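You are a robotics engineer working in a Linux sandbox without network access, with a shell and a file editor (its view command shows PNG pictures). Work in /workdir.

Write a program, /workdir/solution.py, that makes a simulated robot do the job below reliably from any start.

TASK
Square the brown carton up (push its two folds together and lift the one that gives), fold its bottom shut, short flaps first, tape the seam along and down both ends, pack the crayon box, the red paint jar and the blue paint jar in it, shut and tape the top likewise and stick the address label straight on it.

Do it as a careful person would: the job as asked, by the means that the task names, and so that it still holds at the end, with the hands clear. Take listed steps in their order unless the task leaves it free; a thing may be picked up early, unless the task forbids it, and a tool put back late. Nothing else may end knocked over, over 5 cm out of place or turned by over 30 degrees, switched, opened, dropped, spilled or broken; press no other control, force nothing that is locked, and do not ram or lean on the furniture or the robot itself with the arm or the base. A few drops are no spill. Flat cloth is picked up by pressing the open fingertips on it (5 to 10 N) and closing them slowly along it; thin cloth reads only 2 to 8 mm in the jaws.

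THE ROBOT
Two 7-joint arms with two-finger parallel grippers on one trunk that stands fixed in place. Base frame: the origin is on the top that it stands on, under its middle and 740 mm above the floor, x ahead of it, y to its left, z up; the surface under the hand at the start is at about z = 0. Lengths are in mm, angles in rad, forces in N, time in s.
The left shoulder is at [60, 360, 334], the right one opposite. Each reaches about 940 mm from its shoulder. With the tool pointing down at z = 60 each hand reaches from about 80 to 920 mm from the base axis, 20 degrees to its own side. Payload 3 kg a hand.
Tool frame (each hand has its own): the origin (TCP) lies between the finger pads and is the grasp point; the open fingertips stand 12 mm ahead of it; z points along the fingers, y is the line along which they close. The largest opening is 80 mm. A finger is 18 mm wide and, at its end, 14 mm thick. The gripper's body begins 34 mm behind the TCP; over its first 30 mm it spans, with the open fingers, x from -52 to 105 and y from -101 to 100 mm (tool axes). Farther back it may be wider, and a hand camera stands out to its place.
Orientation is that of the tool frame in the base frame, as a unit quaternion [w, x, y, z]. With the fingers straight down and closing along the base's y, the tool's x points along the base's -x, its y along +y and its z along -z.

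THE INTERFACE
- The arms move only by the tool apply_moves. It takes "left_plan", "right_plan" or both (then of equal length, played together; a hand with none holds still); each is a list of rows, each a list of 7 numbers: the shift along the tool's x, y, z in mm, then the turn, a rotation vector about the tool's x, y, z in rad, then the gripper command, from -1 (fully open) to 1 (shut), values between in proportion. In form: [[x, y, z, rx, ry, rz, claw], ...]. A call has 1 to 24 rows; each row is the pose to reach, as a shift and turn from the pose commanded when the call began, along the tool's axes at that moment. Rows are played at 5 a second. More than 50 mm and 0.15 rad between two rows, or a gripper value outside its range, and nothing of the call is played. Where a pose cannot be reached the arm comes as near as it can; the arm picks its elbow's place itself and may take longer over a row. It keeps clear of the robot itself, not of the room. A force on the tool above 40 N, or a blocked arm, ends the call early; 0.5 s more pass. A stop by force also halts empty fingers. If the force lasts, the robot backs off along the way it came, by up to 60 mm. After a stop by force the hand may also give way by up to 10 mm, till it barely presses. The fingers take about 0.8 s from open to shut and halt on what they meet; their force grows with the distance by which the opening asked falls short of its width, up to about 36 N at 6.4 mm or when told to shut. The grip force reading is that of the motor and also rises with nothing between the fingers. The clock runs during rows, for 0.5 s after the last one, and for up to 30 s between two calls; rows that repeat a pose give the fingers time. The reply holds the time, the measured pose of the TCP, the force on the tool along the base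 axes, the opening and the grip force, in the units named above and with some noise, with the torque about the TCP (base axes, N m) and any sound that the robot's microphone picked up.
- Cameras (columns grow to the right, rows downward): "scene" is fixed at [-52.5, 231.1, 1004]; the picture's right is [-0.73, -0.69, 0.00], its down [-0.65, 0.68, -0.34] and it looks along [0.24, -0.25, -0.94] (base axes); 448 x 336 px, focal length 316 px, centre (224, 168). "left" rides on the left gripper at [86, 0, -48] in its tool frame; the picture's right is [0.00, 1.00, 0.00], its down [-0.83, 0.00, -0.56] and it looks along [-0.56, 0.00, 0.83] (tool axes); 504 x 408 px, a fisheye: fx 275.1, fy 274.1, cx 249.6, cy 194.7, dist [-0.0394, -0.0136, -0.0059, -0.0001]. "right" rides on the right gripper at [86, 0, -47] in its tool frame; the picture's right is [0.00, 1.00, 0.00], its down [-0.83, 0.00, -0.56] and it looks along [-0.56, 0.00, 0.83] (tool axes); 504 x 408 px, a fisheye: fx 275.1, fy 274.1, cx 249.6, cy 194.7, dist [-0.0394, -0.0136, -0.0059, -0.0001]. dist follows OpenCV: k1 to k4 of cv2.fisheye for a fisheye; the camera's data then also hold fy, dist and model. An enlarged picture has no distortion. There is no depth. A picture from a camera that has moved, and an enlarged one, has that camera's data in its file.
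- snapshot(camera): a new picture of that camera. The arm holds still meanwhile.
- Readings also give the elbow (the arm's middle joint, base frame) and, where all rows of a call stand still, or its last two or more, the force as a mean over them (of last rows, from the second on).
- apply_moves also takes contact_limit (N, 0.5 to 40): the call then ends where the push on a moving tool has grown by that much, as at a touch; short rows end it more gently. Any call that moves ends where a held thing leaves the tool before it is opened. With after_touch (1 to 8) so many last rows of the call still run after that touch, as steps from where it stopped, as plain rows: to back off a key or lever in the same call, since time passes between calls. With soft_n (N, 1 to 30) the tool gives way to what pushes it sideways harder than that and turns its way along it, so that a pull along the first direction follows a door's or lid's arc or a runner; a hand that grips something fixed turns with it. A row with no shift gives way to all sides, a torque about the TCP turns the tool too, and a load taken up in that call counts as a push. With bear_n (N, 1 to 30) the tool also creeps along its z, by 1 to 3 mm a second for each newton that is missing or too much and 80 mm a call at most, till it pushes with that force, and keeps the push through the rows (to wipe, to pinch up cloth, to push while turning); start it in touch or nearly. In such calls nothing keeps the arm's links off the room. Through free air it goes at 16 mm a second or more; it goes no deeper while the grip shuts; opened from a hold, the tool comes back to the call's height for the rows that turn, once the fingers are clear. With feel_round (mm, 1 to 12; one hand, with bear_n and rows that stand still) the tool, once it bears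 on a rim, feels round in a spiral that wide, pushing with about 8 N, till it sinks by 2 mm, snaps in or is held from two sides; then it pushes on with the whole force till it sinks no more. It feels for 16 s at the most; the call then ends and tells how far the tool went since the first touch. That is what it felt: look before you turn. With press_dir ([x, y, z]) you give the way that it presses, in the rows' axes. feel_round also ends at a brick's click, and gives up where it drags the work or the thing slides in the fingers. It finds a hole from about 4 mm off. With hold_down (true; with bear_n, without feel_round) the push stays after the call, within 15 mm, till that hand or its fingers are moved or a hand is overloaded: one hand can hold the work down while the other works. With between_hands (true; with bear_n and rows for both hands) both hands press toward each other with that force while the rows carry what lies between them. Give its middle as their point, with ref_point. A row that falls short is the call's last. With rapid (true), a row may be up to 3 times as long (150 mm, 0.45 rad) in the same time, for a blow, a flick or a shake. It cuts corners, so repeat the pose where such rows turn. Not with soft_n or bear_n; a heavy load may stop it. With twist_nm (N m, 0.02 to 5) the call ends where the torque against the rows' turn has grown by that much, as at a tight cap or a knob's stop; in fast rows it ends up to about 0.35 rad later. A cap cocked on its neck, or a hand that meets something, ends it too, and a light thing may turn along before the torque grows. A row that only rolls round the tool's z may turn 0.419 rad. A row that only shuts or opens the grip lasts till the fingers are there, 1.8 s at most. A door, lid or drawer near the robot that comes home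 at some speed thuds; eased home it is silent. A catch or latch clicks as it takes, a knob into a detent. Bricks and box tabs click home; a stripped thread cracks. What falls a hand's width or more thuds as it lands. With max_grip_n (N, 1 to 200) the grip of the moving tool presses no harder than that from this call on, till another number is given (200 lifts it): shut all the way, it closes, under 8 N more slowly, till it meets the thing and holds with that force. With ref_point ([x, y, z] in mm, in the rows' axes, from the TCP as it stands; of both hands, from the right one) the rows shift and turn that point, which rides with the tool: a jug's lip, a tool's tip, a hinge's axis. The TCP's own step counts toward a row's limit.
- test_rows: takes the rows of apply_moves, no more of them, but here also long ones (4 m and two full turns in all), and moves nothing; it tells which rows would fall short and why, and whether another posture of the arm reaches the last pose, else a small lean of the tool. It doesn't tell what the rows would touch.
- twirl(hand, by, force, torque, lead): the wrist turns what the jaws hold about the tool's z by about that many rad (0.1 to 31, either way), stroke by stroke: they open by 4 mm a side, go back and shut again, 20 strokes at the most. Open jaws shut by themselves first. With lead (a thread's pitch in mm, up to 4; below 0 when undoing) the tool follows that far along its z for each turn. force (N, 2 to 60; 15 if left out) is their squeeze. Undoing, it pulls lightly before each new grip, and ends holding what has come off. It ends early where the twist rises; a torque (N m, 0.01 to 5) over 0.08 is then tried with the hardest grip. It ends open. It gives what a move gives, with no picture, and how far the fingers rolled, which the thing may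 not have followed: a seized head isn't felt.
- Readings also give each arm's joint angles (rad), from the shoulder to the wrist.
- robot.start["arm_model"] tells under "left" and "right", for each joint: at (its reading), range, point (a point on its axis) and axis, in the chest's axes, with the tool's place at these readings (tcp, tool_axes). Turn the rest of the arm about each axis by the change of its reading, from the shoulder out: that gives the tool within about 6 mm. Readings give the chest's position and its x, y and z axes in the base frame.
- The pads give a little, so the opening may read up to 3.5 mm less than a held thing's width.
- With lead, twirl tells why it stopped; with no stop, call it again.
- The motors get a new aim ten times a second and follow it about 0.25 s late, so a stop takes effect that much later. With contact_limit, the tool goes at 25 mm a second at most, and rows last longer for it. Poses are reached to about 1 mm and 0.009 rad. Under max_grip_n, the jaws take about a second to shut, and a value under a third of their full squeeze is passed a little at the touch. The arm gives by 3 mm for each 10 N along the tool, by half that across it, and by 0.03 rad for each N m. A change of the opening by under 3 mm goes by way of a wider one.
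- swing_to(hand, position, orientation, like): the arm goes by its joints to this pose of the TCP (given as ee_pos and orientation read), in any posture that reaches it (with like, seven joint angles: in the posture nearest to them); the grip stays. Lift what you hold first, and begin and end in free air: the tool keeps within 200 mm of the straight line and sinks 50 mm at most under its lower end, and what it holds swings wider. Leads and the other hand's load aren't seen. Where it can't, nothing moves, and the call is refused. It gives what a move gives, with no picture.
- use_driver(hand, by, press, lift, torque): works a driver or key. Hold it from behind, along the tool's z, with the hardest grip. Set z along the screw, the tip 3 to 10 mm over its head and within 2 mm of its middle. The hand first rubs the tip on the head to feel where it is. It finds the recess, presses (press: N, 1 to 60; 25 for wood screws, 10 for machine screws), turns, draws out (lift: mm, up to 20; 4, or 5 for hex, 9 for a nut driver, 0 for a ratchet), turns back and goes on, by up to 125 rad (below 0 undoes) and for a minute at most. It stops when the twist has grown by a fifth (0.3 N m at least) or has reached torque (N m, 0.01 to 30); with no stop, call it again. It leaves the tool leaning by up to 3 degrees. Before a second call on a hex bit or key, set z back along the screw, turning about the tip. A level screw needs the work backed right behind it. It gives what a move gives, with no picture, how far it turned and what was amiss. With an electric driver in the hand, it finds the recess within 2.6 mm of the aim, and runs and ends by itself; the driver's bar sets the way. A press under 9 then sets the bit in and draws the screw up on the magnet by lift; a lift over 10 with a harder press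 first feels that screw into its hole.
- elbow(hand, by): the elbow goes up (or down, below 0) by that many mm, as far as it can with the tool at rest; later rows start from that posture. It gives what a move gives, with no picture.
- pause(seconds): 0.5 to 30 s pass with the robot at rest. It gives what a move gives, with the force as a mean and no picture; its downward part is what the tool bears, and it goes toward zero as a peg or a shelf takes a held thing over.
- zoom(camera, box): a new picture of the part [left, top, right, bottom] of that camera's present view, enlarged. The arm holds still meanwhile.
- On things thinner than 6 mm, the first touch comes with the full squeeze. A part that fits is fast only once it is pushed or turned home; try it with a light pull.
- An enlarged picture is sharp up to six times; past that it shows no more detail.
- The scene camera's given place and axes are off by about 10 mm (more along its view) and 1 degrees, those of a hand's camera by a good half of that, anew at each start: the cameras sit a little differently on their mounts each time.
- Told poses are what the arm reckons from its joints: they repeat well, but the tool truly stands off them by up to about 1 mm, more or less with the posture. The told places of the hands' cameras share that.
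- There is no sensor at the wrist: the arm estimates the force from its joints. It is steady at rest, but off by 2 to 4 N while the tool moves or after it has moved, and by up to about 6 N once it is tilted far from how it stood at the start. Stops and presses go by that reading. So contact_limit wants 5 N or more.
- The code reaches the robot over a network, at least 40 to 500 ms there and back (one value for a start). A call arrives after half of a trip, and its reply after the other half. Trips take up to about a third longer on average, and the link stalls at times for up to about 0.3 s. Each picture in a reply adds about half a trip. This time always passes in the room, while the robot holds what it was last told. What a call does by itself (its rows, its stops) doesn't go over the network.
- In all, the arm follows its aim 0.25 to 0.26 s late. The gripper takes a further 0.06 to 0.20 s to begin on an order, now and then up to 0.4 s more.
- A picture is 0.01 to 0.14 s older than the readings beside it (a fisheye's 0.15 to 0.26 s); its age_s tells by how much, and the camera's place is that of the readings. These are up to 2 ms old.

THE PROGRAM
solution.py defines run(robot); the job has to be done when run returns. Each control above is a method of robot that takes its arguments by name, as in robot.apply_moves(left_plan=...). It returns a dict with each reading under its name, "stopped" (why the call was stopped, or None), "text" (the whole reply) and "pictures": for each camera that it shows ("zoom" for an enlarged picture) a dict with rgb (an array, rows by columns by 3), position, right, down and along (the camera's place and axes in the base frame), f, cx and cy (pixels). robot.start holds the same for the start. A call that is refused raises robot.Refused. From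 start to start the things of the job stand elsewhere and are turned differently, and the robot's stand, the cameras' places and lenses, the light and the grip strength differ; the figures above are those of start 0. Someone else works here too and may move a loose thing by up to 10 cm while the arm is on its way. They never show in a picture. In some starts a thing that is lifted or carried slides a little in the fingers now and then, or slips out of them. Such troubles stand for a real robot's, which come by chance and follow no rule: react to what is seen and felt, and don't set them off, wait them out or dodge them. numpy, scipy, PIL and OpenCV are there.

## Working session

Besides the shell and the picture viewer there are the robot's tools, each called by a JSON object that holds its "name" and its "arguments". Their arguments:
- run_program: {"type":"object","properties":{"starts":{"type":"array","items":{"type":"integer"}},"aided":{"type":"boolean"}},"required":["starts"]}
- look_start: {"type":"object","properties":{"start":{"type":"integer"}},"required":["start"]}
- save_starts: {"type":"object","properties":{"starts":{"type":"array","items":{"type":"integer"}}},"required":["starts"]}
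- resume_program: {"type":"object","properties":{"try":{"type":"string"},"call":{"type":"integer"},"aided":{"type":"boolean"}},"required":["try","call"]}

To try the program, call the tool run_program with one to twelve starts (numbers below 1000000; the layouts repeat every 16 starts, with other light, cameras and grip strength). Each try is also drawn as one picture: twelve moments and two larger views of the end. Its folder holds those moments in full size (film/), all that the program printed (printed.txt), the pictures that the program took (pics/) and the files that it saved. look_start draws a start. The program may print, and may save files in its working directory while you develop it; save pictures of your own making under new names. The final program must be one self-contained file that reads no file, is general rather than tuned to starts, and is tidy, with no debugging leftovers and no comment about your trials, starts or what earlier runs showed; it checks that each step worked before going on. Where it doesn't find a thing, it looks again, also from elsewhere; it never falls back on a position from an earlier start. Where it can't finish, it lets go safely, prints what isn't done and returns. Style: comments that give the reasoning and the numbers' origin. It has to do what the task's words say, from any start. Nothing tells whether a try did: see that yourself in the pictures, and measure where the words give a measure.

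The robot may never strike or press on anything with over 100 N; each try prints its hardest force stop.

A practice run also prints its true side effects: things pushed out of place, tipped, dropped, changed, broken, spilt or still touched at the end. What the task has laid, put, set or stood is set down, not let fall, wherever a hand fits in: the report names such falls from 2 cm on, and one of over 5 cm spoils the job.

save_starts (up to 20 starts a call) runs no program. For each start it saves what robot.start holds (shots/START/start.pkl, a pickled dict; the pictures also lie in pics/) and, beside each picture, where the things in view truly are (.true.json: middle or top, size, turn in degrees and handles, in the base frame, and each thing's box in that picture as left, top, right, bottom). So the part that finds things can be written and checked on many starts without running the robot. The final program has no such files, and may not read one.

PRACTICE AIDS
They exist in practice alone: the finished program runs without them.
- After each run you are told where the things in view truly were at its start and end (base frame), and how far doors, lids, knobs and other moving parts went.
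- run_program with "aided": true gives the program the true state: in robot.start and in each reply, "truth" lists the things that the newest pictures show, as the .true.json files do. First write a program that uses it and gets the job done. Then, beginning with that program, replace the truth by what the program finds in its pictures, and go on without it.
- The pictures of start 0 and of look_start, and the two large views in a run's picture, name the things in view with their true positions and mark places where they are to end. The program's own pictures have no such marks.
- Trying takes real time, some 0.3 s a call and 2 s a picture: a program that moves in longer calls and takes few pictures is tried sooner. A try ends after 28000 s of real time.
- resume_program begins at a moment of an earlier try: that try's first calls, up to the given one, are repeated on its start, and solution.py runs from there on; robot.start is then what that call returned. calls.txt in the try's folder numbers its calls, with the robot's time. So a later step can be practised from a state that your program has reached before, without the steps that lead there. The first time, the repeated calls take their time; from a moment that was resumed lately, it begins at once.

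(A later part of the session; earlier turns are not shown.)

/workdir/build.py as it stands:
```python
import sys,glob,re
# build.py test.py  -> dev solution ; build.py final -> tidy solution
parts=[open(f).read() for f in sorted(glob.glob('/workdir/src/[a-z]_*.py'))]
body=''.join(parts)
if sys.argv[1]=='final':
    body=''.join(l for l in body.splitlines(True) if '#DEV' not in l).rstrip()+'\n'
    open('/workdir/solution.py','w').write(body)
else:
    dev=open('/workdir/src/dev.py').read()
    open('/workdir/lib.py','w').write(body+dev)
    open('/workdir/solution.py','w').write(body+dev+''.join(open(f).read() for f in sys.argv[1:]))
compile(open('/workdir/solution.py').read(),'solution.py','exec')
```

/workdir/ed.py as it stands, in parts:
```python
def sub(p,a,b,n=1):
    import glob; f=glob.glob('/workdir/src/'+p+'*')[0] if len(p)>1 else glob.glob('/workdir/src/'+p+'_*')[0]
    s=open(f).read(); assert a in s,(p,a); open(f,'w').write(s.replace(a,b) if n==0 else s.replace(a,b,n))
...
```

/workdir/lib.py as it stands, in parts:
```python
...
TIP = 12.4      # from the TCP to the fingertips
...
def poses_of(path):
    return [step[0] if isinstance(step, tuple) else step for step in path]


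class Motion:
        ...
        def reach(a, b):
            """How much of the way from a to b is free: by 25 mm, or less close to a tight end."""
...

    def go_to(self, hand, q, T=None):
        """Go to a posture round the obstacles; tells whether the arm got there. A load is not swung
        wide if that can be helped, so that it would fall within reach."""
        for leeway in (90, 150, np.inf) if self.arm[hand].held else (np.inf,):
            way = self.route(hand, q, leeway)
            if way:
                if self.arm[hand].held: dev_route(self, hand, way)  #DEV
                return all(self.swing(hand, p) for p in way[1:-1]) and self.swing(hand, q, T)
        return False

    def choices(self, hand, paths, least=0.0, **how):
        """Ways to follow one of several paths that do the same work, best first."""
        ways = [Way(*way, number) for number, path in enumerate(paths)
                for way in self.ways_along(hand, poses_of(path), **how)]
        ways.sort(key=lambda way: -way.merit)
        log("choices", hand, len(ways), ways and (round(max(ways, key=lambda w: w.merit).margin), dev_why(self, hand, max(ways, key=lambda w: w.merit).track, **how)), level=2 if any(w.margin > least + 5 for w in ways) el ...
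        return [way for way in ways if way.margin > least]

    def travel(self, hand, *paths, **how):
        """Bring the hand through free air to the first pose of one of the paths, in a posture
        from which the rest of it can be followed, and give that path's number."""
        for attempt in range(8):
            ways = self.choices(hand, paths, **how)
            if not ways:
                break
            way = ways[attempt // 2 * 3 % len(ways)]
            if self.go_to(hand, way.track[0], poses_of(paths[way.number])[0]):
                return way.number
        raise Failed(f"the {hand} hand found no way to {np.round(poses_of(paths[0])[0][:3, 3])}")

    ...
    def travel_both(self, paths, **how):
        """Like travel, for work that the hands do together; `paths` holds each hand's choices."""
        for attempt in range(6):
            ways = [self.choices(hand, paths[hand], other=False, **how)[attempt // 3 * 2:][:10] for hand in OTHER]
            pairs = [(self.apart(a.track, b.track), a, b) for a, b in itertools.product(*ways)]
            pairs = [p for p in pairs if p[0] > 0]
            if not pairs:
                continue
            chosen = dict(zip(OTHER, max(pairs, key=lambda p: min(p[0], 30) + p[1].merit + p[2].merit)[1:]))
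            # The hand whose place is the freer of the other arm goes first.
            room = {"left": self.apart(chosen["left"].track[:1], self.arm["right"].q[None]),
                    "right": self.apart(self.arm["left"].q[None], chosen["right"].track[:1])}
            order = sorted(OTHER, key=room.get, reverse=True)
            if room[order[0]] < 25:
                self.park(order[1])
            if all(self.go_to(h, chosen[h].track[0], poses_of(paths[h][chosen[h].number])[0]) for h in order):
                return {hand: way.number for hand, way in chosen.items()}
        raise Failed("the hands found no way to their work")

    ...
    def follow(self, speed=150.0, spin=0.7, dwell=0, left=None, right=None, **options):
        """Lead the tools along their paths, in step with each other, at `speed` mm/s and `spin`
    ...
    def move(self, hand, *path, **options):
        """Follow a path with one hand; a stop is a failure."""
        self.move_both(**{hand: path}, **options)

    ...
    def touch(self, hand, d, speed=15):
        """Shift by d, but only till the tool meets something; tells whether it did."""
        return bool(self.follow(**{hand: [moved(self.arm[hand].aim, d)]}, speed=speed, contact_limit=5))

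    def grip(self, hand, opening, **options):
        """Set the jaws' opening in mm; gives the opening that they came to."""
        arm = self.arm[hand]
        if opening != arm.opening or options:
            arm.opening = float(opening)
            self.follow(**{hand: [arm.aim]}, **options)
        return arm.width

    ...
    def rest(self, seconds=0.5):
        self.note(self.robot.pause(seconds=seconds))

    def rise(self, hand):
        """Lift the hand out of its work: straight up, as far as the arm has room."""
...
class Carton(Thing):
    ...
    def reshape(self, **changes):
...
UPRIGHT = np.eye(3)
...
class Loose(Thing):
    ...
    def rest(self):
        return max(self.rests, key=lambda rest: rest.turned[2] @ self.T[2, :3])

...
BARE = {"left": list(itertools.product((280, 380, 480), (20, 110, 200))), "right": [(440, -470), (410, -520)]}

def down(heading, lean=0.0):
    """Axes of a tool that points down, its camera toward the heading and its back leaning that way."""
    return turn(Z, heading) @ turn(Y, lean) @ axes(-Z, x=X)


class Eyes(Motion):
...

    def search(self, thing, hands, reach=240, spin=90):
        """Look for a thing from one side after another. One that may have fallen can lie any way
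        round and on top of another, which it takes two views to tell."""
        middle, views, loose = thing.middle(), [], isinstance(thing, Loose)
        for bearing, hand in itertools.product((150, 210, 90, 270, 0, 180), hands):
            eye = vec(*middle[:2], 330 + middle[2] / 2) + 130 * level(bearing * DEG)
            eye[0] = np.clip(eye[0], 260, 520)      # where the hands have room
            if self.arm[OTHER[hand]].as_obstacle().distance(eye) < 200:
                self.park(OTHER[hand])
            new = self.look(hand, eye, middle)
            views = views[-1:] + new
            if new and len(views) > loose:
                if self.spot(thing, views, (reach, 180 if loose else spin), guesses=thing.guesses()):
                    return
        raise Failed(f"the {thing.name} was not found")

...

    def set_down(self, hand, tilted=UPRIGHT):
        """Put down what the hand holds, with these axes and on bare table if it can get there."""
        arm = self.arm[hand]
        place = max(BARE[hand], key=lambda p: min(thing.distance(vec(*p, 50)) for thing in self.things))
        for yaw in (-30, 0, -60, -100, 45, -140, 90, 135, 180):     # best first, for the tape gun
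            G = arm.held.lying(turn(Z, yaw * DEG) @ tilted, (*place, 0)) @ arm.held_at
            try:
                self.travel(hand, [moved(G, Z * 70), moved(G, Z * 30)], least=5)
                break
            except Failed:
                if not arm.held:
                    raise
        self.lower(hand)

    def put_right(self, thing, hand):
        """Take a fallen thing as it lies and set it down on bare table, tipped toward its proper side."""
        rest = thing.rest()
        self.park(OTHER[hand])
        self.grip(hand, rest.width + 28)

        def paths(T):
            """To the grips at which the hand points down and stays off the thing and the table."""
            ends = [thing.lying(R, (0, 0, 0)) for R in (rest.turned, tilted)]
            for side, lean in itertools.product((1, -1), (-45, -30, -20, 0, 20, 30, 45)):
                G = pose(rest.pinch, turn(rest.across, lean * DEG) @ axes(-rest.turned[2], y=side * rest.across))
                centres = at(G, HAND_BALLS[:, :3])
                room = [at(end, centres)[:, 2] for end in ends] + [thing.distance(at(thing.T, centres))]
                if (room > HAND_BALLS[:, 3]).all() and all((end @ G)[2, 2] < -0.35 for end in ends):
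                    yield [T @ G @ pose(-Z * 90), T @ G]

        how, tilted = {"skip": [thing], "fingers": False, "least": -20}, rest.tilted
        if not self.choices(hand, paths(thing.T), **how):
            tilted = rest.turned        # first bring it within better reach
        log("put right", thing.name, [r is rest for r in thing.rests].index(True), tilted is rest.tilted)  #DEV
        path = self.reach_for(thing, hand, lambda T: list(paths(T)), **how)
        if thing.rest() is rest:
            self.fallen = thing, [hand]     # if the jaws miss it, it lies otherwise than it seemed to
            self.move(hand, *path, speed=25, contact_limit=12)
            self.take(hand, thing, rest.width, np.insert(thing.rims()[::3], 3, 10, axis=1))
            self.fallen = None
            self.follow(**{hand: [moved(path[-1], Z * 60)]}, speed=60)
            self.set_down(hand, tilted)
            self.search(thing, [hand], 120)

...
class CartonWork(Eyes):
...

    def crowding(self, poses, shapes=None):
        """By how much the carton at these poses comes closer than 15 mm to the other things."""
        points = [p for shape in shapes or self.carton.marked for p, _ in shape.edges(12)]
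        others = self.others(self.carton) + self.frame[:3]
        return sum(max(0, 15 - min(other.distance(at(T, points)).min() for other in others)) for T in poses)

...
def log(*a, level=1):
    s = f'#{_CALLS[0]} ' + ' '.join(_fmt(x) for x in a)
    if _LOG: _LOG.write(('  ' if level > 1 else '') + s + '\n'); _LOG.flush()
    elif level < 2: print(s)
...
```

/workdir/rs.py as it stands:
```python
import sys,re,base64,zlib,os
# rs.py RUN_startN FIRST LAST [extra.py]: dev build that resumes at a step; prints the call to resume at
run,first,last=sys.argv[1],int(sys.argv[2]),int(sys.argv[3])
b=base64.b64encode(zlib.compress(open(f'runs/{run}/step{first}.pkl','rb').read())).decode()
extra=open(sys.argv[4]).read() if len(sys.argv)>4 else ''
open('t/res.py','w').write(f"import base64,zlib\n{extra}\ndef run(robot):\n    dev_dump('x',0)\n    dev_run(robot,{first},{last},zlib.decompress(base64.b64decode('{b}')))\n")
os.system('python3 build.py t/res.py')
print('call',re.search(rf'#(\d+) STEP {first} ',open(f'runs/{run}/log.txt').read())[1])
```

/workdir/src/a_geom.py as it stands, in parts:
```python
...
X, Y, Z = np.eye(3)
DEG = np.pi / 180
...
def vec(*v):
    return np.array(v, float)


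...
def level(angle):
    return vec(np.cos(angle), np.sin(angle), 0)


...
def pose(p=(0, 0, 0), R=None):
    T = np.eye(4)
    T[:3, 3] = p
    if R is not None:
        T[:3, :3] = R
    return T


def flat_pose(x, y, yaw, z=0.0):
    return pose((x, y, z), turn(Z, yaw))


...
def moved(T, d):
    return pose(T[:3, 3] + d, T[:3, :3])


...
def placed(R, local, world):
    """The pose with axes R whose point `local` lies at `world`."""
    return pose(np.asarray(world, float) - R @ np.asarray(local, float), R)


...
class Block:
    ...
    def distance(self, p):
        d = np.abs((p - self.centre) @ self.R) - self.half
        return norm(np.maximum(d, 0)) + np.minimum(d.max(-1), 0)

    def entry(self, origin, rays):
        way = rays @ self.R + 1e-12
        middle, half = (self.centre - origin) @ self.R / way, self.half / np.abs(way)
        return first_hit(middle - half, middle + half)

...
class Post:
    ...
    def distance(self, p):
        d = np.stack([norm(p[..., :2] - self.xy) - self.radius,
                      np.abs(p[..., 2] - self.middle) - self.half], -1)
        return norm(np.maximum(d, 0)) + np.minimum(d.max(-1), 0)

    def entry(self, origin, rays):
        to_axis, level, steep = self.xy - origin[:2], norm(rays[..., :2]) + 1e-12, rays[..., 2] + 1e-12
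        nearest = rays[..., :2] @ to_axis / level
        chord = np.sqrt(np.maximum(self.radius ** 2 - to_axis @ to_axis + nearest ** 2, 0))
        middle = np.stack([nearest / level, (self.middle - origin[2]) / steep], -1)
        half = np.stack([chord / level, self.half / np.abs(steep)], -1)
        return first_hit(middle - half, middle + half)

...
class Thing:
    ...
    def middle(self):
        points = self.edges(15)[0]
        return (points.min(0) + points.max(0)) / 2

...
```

```bash
cd /workdir && cat > q2.py <<'EOF'
from ed import *
sub('c','''    def go_to(self, hand, q, T=None):
        """Go to a posture round the obstacles; tells whether the arm got there. A load is not swung
        wide if that can be helped, so that it would fall within reach."""
        for leeway in (90, 150, np.inf) if self.arm[hand].held else (np.inf,):
''','''    def go_to(self, hand, q, T, attempt):
        """Go to a posture round the obstacles; tells whether the arm got there. A load is not swung
        wide at first, so that it would fall within reach; later attempts get more leeway."""
        for leeway in (90 + 40 * attempt, np.inf) if self.arm[hand].held else (np.inf,):
''')
sub('c','poses_of(paths[way.number])[0]):','poses_of(paths[way.number])[0], attempt):')
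sub('c','poses_of(paths[h][chosen[h].number])[0]) for h','poses_of(paths[h][chosen[h].number])[0], attempt) for h')
sub('f','''    def set_down(self, hand, tilted=UPRIGHT):
        """Put down what the hand holds, with these axes and on bare table if it can get there."""
        arm = self.arm[hand]
        place = max(BARE[hand], key=lambda p: min(thing.distance(vec(*p, 50)) for thing in self.things))
''','''    def set_down(self, hand, tilted=UPRIGHT):
        """Put down what the hand holds, with these axes and on bare table if it can get there."""
        arm, place = self.arm[hand], bare_place(hand, self.things)
''')
sub('f','@ tilted, (*place, 0)) @','@ tilted, place) @')
sub('f','''def down(heading''','''def bare_place(hand, things):
    return vec(*max(BARE[hand], key=lambda p: min(thing.distance(vec(*p, 50)) for thing in things)), 0)


def down(heading''')
sub('f','''    def put_right(self, thing, hand):''','''    def drag_out(self, thing, hand):
        """Where the open hand has no room, draw a thing 110 mm into the open under the shut fingertips."""
        above, others = thing.middle() + 100 * Z, self.others(thing) + self.frame + self.room
        top = above - Z * min(thing.entry(above, -Z[None])[0] - 15, 100)
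        ways = [110 * level(a * DEG) for a in range(0, 360, 30)]
        way = max(ways, key=lambda w: min(other.distance(top + w) for other in others))
        tools = [placed(down(a * DEG, lean * DEG), (0, 0, TIP), top) for a in range(0, 360, 45) for lean in (0, 35)]
        paths = [[T @ pose(-Z * 90), T, moved(T, way)] for T in tools]
        log("drag", top, way)  #DEV
        self.grip(hand, 0)
        self.move(hand, paths[self.travel(hand, *paths, skip=[thing])][1], speed=60)
        if self.touch(hand, -Z * 35):
            self.follow(**{hand: [self.arm[hand].aim]}, dwell=4, bear_n=15)
            self.follow(**{hand: [moved(self.arm[hand].aim, way)]}, speed=40, bear_n=15)
        self.rise(hand)
        self.search(thing, [hand])

    def put_right(self, thing, hand):''')
sub('f','''        how, tilted = {"skip": [thing], "fingers": False, "least": -20}, rest.tilted
        if not self.choices(hand, paths(thing.T), **how):
            tilted = rest.turned        # first bring it within better reach
''','''        how = {"skip": [thing], "fingers": False, "least": -20}
        for tilted in (rest.tilted, rest.turned):       # untipped, it is only brought within better reach
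            if self.choices(hand, paths(thing.T), **how):
                break
        else:
            return self.drag_out(thing, hand)
''')
sub('g','''    def crowding(self''','''    def search(self, thing, hands, reach=240, spin=90):
        """What falls next to the carton may have knocked it aside."""
        if isinstance(thing, Loose) and self.fallen and self.carton.distance(thing.middle()) < 150:
            super().search(self.carton, hands, 150, 30)
        super().search(thing, hands, reach, spin)

    def crowding(self''')
EOF
python3 q2.py; cat > t/r1.py <<'EOF'
def dev_setup(job):
    job.gun.T = flat_pose(*job.arm['right'].T[:2, 3], 0); job.fallen = job.gun, ['right']
    if job.gun.T[1, 3] > -300:
        job.tape_heard = [True] * 3; job.carton.reshape(long=90)
EOF
python3 rs.py 076_start7 5 7 t/r1.py; sed -n '/    def entry/,/^$/p' src/a_geom.py | tail -8; grep -n "def middle" -A3 src/a_geom.py
```

```text
call 161
        chord = np.sqrt(np.maximum(self.radii ** 2 - norm(self.centres - origin) ** 2 + nearest ** 2, 0))
        return first_hit((nearest - chord)[..., None], (nearest + chord)[..., None]).min(-1)

    def entry(self, origin, rays, shapes=None):
        origin, rays = at(inv(self.T), origin), rays @ self.T[:3, :3]
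        shapes = self.marked + self.plain if shapes is None else shapes
        return np.min([shape.entry(origin, rays) for shape in shapes], 0, initial=np.inf)

236:    def middle(self):
237-        points = self.edges(15)[0]
238-        return (points.min(0) + points.max(0)) / 2
239-
```

{"name": "resume_program", "arguments": {"try": "076_start7", "call": 299, "aided": true}}

```text
start 7: the program ran to its end; ended at 972 s after 140 calls; force stops 0; side effects: none; picture: runs/077_start7/film.png
truly, at the start (base frame, mm): crayon box middle [348.0, 145.0, 17.0], turned 21.0 degrees; brown carton inside top [81.0, -87.0, 74.0], turned -88.0 degrees; paint jar middle [278.0, 213.0, 26.0], turned 18.0 degrees; paint jar middle [364.0, 241.0, 26.0], turned 18.0 degrees; address label middle [27.0, 177.0, 75.0], turned -113.0 degrees; carton leaflet middle [492.0, -173.0, 133.0], turned -92.0 degrees; purple painting shirt middle [370.0, 541.0, 6.0], its own corners (two of the hem, then the upper outer ends) [[203.0, 310.0, 8.0], [536.0, 310.0, 3.0], [622.0, 655.0, 3.0], [118.0, 655.0, 8.0]], the middle of its top edge [370.0, 744.0, 6.0], 100% lying open; orange painting shirt middle [330.0, 541.0, 2.0], its own corners (two of the hem, then the upper outer ends) [[163.0, 310.0, 2.0], [497.0, 310.0, 2.0], [582.0, 656.0, 2.0], [78.0, 656.0, 3.0]], the middle of its top edge [330.0, 744.0, 2.0], 100% lying open; goods board middle [335.0, 184.0, 3.0], turned 18.0 degrees
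truly, at the end (base frame, mm): brown carton middle [512.0, -203.0, 50.0], turned -72.0 degrees; crayon box middle [348.0, 145.0, 17.0], turned 21.0 degrees; brown carton inside top [443.0, -225.0, 8.0], turned -72.0 degrees; paint jar middle [278.0, 213.0, 26.0], turned 18.0 degrees; paint jar middle [364.0, 241.0, 26.0], turned 18.0 degrees; address label middle [27.0, 177.0, 75.0], turned -113.0 degrees; brown carton right top flap middle [486.0, -355.0, 102.0], turned to -77.0 degrees (shut 90.0, open 0.0); brown carton back top flap middle [348.0, -256.0, 120.0], turned to -51.8 degrees (shut 90.0, open 0.0); brown carton right wall middle [475.0, -322.0, 50.0], turned to 89.9 degrees (shut 90.0, open 0.0); red tape gun middle [252.0, -551.0, 29.0], turned 10.0 degrees; purple painting shirt middle [370.0, 541.0, 6.0], its own corners (two of the hem, then the upper outer ends) [[203.0, 310.0, 8.0], [536.0, 310.0, 3.0], [622.0, 655.0, 3.0], [118.0, 655.0, 8.0]], the middle of its top edge [370.0, 744.0, 6.0], 100% lying open; orange painting shirt middle [330.0, 541.0, 2.0], its own corners (two of the hem, then the upper outer ends) [[163.0, 310.0, 2.0], [497.0, 310.0, 2.0], [582.0, 656.0, 2.0], [78.0, 656.0, 3.0]], the middle of its top edge [330.0, 744.0, 2.0], 100% lying open; brown carton back wall middle [375.0, -248.0, 50.0], turned to 90.1 degrees (shut 90.0, open 0.0); brown carton front top flap middle [538.0, -195.0, 120.0], turned to -51.9 degrees (shut 90.0, open 0.0); brown carton right bottom flap middle [464.0, -288.0, 6.0], turned to 89.9 degrees (shut 90.0, open 0.0)
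truly, parts that move: brown carton back top flap turns from 90 (shut) to 0 (open) degrees: 0 at the start, -100.4 to 1.6 on the way, -51.8 at the end; brown carton front top flap turns from 90 (shut) to 0 (open) degrees: 0 at the start, -100.8 to 1.7 on the way, -51.9 at the end; brown carton left top flap turns from 90 (shut) to 0 (open) degrees: 0 at the start, -147 to 0.5 on the way, -77.9 at the end; brown carton back wall turns from 90 (shut) to 0 (open) degrees: 178 at the start, 45 to 178 on the way, 90.1 at the end; brown carton back bottom flap turns from 90 (shut) to 0 (open) degrees: 0 at the start, -1.7 to 90.4 on the way, 90 at the end; brown carton left wall turns from 90 (shut) to 0 (open) degrees: 2 at the start, 2 to 135 on the way, 89.9 at the end; brown carton left bottom flap turns from 90 (shut) to 0 (open) degrees: 0 at the start, 0 to 150.1 on the way, 89.9 at the end; brown carton front bottom flap turns from 90 (shut) to 0 (open) degrees: 0 at the start, -1.6 to 90.4 on the way, 90.2 at the end
```

```bash
cd /workdir && grep -e drag -e "FAILED" -e "take tape" -e "put right" -e "gun 240 sup 0.[5-9]" -e "carton 150" runs/077_start7/log.txt | cut -c1-110; python3 rs.py 076_start6 5 5 t/r1.py
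```

```text
#5 spot carton 150 sup 0.96 [519.8 -150.8] 99.8 moved 63.2 ERR [2.43 0.85] 0.19 z 119.0 tilt 90
#11 spot tape gun 240 sup 0.90 [387.0 -181.0] 98.5 moved 109.6 ERR [0.02 -0.03] 0.50 z 29.0 tilt 0
#13 put right tape gun 0 True
#19 take tape gun 22.0
#51 take tape gun 22.0
call 128
```

{"name": "resume_program", "arguments": {"try": "076_start6", "call": 161, "aided": true}}

```text
start 6: the program ran to its end; ended at 508 s after 50 calls; force stops 0; side effects: none; picture: runs/078_start6/film.png
truly, at the start (base frame, mm): brown carton middle [111.0, -165.0, 2.0], turned -90.0 degrees; crayon box middle [321.0, 199.0, 17.0], turned 103.0 degrees; brown carton inside top [68.0, -165.0, 74.0], turned -90.0 degrees; paint jar middle [243.0, 140.0, 26.0], turned 100.0 degrees; paint jar middle [228.0, 229.0, 26.0], turned 100.0 degrees; address label middle [22.0, 165.0, 75.0], turned -90.0 degrees; carton leaflet middle [510.0, -165.0, 133.0], turned -90.0 degrees; goods board middle [280.0, 192.0, 3.0], turned 100.0 degrees; brown carton front top flap middle [194.0, -165.0, 2.0], turned to 0.0 degrees (shut 90.0, open 0.0); brown carton left top flap middle [190.0, -135.0, 8.0], turned to 0.0 degrees (shut 90.0, open 0.0); brown carton back top flap middle [194.0, -305.0, 11.0], turned to 0.0 degrees (shut 90.0, open 0.0); purple painting shirt middle [370.0, 541.0, 6.0], its own corners (two of the hem, then the upper outer ends) [[203.0, 310.0, 8.0], [536.0, 310.0, 3.0], [621.0, 655.0, 3.0], [118.0, 655.0, 8.0]], the middle of its top edge [370.0, 744.0, 6.0], 100% lying open; orange painting shirt middle [330.0, 541.0, 2.0], its own corners (two of the hem, then the upper outer ends) [[163.0, 310.0, 2.0], [497.0, 310.0, 2.0],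 [582.0, 656.0, 2.0], [77.0, 656.0, 3.0]], the middle of its top edge [330.0, 744.0, 2.0], 100% lying open
truly, at the end (base frame, mm): brown carton middle [386.0, -161.0, 119.0], turned -75.0 degrees; crayon box middle [321.0, 199.0, 17.0], turned 103.0 degrees; brown carton inside top [455.0, -143.0, 161.0], turned -75.0 degrees; paint jar middle [243.0, 140.0, 26.0], turned 100.0 degrees; paint jar middle [228.0, 229.0, 26.0], turned 100.0 degrees; address label middle [22.0, 165.0, 75.0], turned -90.0 degrees; red tape gun middle [565.0, -659.0, 30.0], turned 142.0 degrees; brown carton right bottom flap middle [471.0, -206.0, 164.0], turned to 88.8 degrees (shut 90.0, open 0.0); brown carton right wall middle [481.0, -240.0, 119.0], turned to 91.3 degrees (shut 90.0, open 0.0); purple painting shirt middle [370.0, 541.0, 6.0], its own corners (two of the hem, then the upper outer ends) [[203.0, 310.0, 8.0], [536.0, 310.0, 3.0], [621.0, 655.0, 3.0], [118.0, 655.0, 8.0]], the middle of its top edge [370.0, 744.0, 6.0], 100% lying open; orange painting shirt middle [330.0, 541.0, 2.0], its own corners (two of the hem, then the upper outer ends) [[163.0, 310.0, 2.0], [497.0, 310.0, 2.0], [582.0, 656.0, 2.0], [77.0, 656.0, 3.0]], the middle of its top edge [330.0, 744.0, 2.0], 100% lying open; carton leaflet middle [509.0, -844.0, 133.0], turned -89.0 degrees; brown carton front bottom flap middle [412.0, -154.0, 190.0], turned to 50.2 degrees (shut 90.0, open 0.0)
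truly, parts that move: brown carton front top flap turns from 90 (shut) to 0 (open) degrees: 0 at the start, -0.2 to 1 on the way, 0.6 at the end; brown carton left top flap turns from 90 (shut) to 0 (open) degrees: 0 at the start, 0 to 0.5 on the way, 0.3 at the end; brown carton back top flap turns from 90 (shut) to 0 (open) degrees: 0 at the start, 0 to 1.5 on the way, 0.6 at the end; brown carton left wall turns from 90 (shut) to 0 (open) degrees: 2 at the start, 2 to 135 on the way, 91.3 at the end; brown carton back wall turns from 90 (shut) to 0 (open) degrees: 178 at the start, 45 to 178 on the way, 88.7 at the end; brown carton back bottom flap turns from 90 (shut) to 0 (open) degrees: 0 at the start, 0 to 88.3 on the way, 51.8 at the end; brown carton front bottom flap turns from 90 (shut) to 0 (open) degrees: 0 at the start, 0 to 85.8 on the way, 50.2 at the end; brown carton left bottom flap turns from 90 (shut) to 0 (open) degrees: 0 at the start, 0 to 150.4 on the way, 88 at the end
Trying again, as the right hand found no way to [ 589. -677.  172.].
Trying again, as the right hand found no way to [ 589. -677.  172.].
Trying again, as the right hand found no way to [ 589. -677.  172.].
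Trying again, as the right hand found no way to [ 589. -677.  172.].
Trying again, as the right hand found no way to [ 589. -677.  172.].
Trying again, as the right hand found no way to [ 589. -677.  172.].
Trying again, as the right hand found no way to [ 589. -677.  172.].
Trying again, as the right hand found no way to [ 589. -677.  172.].
Trying again, as the right hand found no way to [ 589. -677.  172.].
```

```bash
cd /workdir && grep -e drag -e "FAILED" -e "take tape" -e "put right" -e "gun 240 sup 0.[5-9]" -e "carton 150" -e DONE -e CRASH runs/078_start6/log.txt | cut -c1-150 | head -20; python3 rs.py 076_start15 5 6 t/r1.py
```

```text
#9 spot tape gun 240 sup 0.63 [569.4 -659.4] 142.4 moved 189.0 ERR [3.76 -2.34] -0.44 z 30.0 tilt 175
#12 drag [588.7 -676.8 69.5] [55.0 95.3 0.00]
#13 FAILED the right hand found no way to [ 589. -677.  172.] tape > lay_tape > take_gun > fetch > put_right > drag_out > travel
#17 drag [588.7 -676.8 69.5] [55.0 95.3 0.00]
#18 FAILED the right hand found no way to [ 589. -677.  172.] tape > lay_tape > take_gun > fetch > put_right > drag_out > travel
#21 drag [588.7 -676.8 69.5] [55.0 95.3 0.00]
#22 FAILED the right hand found no way to [ 589. -677.  172.] tape > lay_tape > take_gun > fetch > put_right > drag_out > travel
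#25 drag [588.7 -676.8 69.5] [55.0 95.3 0.00]
#26 FAILED the right hand found no way to [ 589. -677.  172.] tape > lay_tape > take_gun > fetch > put_right > drag_out > travel
#29 drag [588.7 -676.8 69.5] [55.0 95.3 0.00]
#30 FAILED the right hand found no way to [ 589. -677.  172.] tape > lay_tape > take_gun > fetch > put_right > drag_out > travel
#33 drag [588.7 -676.8 69.5] [55.0 95.3 0.00]
#34 FAILED the right hand found no way to [ 589. -677.  172.] tape > lay_tape > take_gun > fetch > put_right > drag_out > travel
#37 drag [588.7 -676.8 69.5] [55.0 95.3 0.00]
#38 FAILED the right hand found no way to [ 589. -677.  172.] tape > lay_tape > take_gun > fetch > put_right > drag_out > travel
#41 drag [588.7 -676.8 69.5] [55.0 95.3 0.00]
#42 FAILED the right hand found no way to [ 589. -677.  172.] tape > lay_tape > take_gun > fetch > put_right > drag_out > travel
#45 drag [588.7 -676.8 69.5] [55.0 95.3 0.00]
#46 FAILED the right hand found no way to [ 589. -677.  172.] tape > lay_tape > take_gun > fetch > put_right > drag_out > travel
#49 drag [588.7 -676.8 69.5] [55.0 95.3 0.00]
call 167
```

{"name": "resume_program", "arguments": {"try": "076_start15", "call": 233, "aided": true}}

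```text
start 15: the program ran to its end; ended at 909 s after 122 calls; force stops 0; side effects: none; picture: runs/079_start15/film.png
truly, at the start (base frame, mm): crayon box middle [265.0, 70.0, 17.0], turned 95.0 degrees; paint jar middle [180.0, 21.0, 26.0], turned 92.0 degrees; paint jar middle [176.0, 111.0, 26.0], turned 92.0 degrees; address label middle [22.0, 165.0, 75.0], turned -90.0 degrees; carton leaflet middle [510.0, -165.0, 133.0], turned -90.0 degrees; red tape gun middle [170.0, -515.0, 29.0], turned 10.0 degrees; goods board middle [223.0, 68.0, 3.0], turned 92.0 degrees; brown carton right top flap middle [191.0, -335.0, 4.0], turned to -0.0 degrees (shut 90.0, open 0.0); brown carton back top flap middle [194.0, -305.0, 11.0], turned to 0.0 degrees (shut 90.0, open 0.0)
truly, at the end (base frame, mm): brown carton middle [422.0, -296.0, 119.0], turned -61.0 degrees; crayon box middle [214.0, 78.0, 17.0], turned 27.0 degrees; brown carton inside top [485.0, -261.0, 161.0], turned -61.0 degrees; paint jar middle [156.0, 10.0, 26.0], turned 120.0 degrees; paint jar middle [174.0, 114.0, 26.0], turned 88.0 degrees; address label middle [22.0, 165.0, 75.0], turned -90.0 degrees; brown carton left bottom flap middle [453.0, -203.0, 163.0], turned to 90.0 degrees (shut 90.0, open 0.0); brown carton left wall middle [436.0, -172.0, 119.0], turned to 89.9 degrees (shut 90.0, open 0.0); brown carton back bottom flap middle [517.0, -244.0, 167.0], turned to 90.3 degrees (shut 90.0, open 0.0); brown carton front bottom flap middle [453.0, -279.0, 167.0], turned to 90.3 degrees (shut 90.0, open 0.0); brown carton right bottom flap middle [516.0, -319.0, 163.0], turned to 90.4 degrees (shut 90.0, open 0.0); brown carton back wall middle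 [548.0, -227.0, 119.0], turned to 90.1 degrees (shut 90.0, open 0.0); brown carton right wall middle [534.0, -351.0, 119.0], turned to 89.9 degrees (shut 90.0, open 0.0); brown carton left top flap middle [436.0, -172.0, 39.0], turned to 0.7 degrees (shut 90.0, open 0.0); brown carton front top flap middle [422.0, -296.0, 35.0], turned to 0.1 degrees (shut 90.0, open 0.0); brown carton right top flap middle [533.0, -351.0, 39.0], turned to 0.0 degrees (shut 90.0, open 0.0)
truly, parts that move: brown carton right top flap turns from 90 (shut) to 0 (open) degrees: -0 at the start, -0 to -0 on the way, 0 at the end; brown carton back top flap turns from 90 (shut) to 0 (open) degrees: 0 at the start, 0 to 1.8 on the way, 1.2 at the end; brown carton front top flap turns from 90 (shut) to 0 (open) degrees: 0 at the start, -0.3 to 1.1 on the way, 0.1 at the end; brown carton left top flap turns from 90 (shut) to 0 (open) degrees: 0 at the start, 0 to 0.7 on the way, 0.7 at the end; brown carton back wall turns from 90 (shut) to 0 (open) degrees: 178 at the start, 45 to 178 on the way, 90.1 at the end; brown carton left wall turns from 90 (shut) to 0 (open) degrees: 2 at the start, 2 to 135 on the way, 89.9 at the end; brown carton back bottom flap turns from 90 (shut) to 0 (open) degrees: 0 at the start, 0 to 90.4 on the way, 90.3 at the end; brown carton front bottom flap turns from 90 (shut) to 0 (open) degrees: 0 at the start, 0 to 90.4 on the way, 90.3 at the end
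Trying again, as the hands found no way to their work.
Trying again, as the hands found no way to their work.
Trying again, as the hands found no way to their work.
Trying again, as the hands found no way to their work.
Trying again, as the hands found no way to their work.
Trying again, as the hands found no way to their work.
Trying again, as the hands found no way to their work.
Trying again, as the hands found no way to their work.
Trying again, as the hands found no way to their work.
```

```bash
cd /workdir && grep -e drag -e "FAILED" -e "take tape" -e "put right" -e "gun 240 sup 0.[4-9]" -e "carton 150" -e DONE -e CRASH runs/079_start15/log.txt | cut -c1-150 | head -24
```

```text
#6 spot carton 150 sup 0.29 [441.5 -282.5] 118.4 moved 141.6 ERR [-1.74 -48.5] -0.36 z 119.0 tilt 90
#9 spot carton 150 sup 0.74 [486.0 -261.8] 118.8 moved 124.3 ERR [1.82 0.71] -0.84 z 119.0 tilt 90
#25 spot tape gun 240 sup 0.62 [443.8 -112.5] -154.7 moved 233.3 ERR [-1.38 -2.32] -1.30 z 28.0 tilt 177
#27 put right tape gun 2 True
#32 take tape gun 21.9
#54 put right tape gun 1 True
#65 spot tape gun 240 sup 0.84 [364.1 -527.7] -35.6 moved 23.6 ERR [0.70 -1.18] 2.57 z 87.0 tilt 90
#68 take tape gun 33.9
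#88 take tape gun 21.9
#120 FAILED the hands found no way to their work turn_over > carry > approach > travel_both
#121 FAILED the hands found no way to their work turn_over > carry > approach > travel_both
#121 FAILED the hands found no way to their work turn_over > carry > approach > travel_both
#121 FAILED the hands found no way to their work turn_over > carry > approach > travel_both
#121 FAILED the hands found no way to their work turn_over > carry > approach > travel_both
#121 FAILED the hands found no way to their work turn_over > carry > approach > travel_both
#121 FAILED the hands found no way to their work turn_over > carry > approach > travel_both
#121 FAILED the hands found no way to their work turn_over > carry > approach > travel_both
#121 FAILED the hands found no way to their work turn_over > carry > approach > travel_both
#121 FAILED the hands found no way to their work turn_over > carry > approach > travel_both
#121 CRASH  >  > turn_over:self.carry(goal, height) > carry:paths = self.approach(self.carton, lambda T: self. > approach:chosen = self.travel_both(ch
```

```bash
cd /workdir && ls && wc -l src/*.py && grep -n "drag_out\|bare_place" -r src
```

```text
a.py
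a2.py
build.py
ca.py
cam.py
cb.py
cc.py
cd.py
ce.py
ed.py
ev.py
fa.py
fb.py
final_067.py
ft.py
g1.py
g2.py
g3.py
g4.py
g5.py
hb.py
hd.py
last.sh
lb.py
lg.py
lib.py
m.sh
mock.py
mont.py
pics
q1.py
q2.py
q3.py
rs.py
runs
s1.py
s10.py
s11.py
s12.py
s13.py
s14.py
s15.py
s16.py
s17.py
s18.py
s19.py
s2.py
s20.py
s3.py
s4.py
s5.py
s6.py
s7.py
s8.py
s9.py
shots
solution.py
sp.py
src
src_054
src_056
src_059
src_062
src_067
src_probe
start0
t
tl.py
tp.py
tr.py
v
v1.py
vw.py
wa.py
wa2.py
ws.py
   256 src/a_geom.py
   122 src/b_kin.py
    20 src/base0.py
   399 src/c_motion.py
   213 src/d_view.py
   136 src/dev.py
   136 src/e_things.py
   235 src/f_eyes.py
   391 src/g_carton.py
   221 src/h_tape.py
   308 src/i_job.py
  2437 total
src/f_eyes.py:7:def bare_place(hand, things):
src/f_eyes.py:145:        arm, place = self.arm[hand], bare_place(hand, self.things)
src/f_eyes.py:156:    def drag_out(self, thing, hand):
src/f_eyes.py:194:            return self.drag_out(thing, hand)
```

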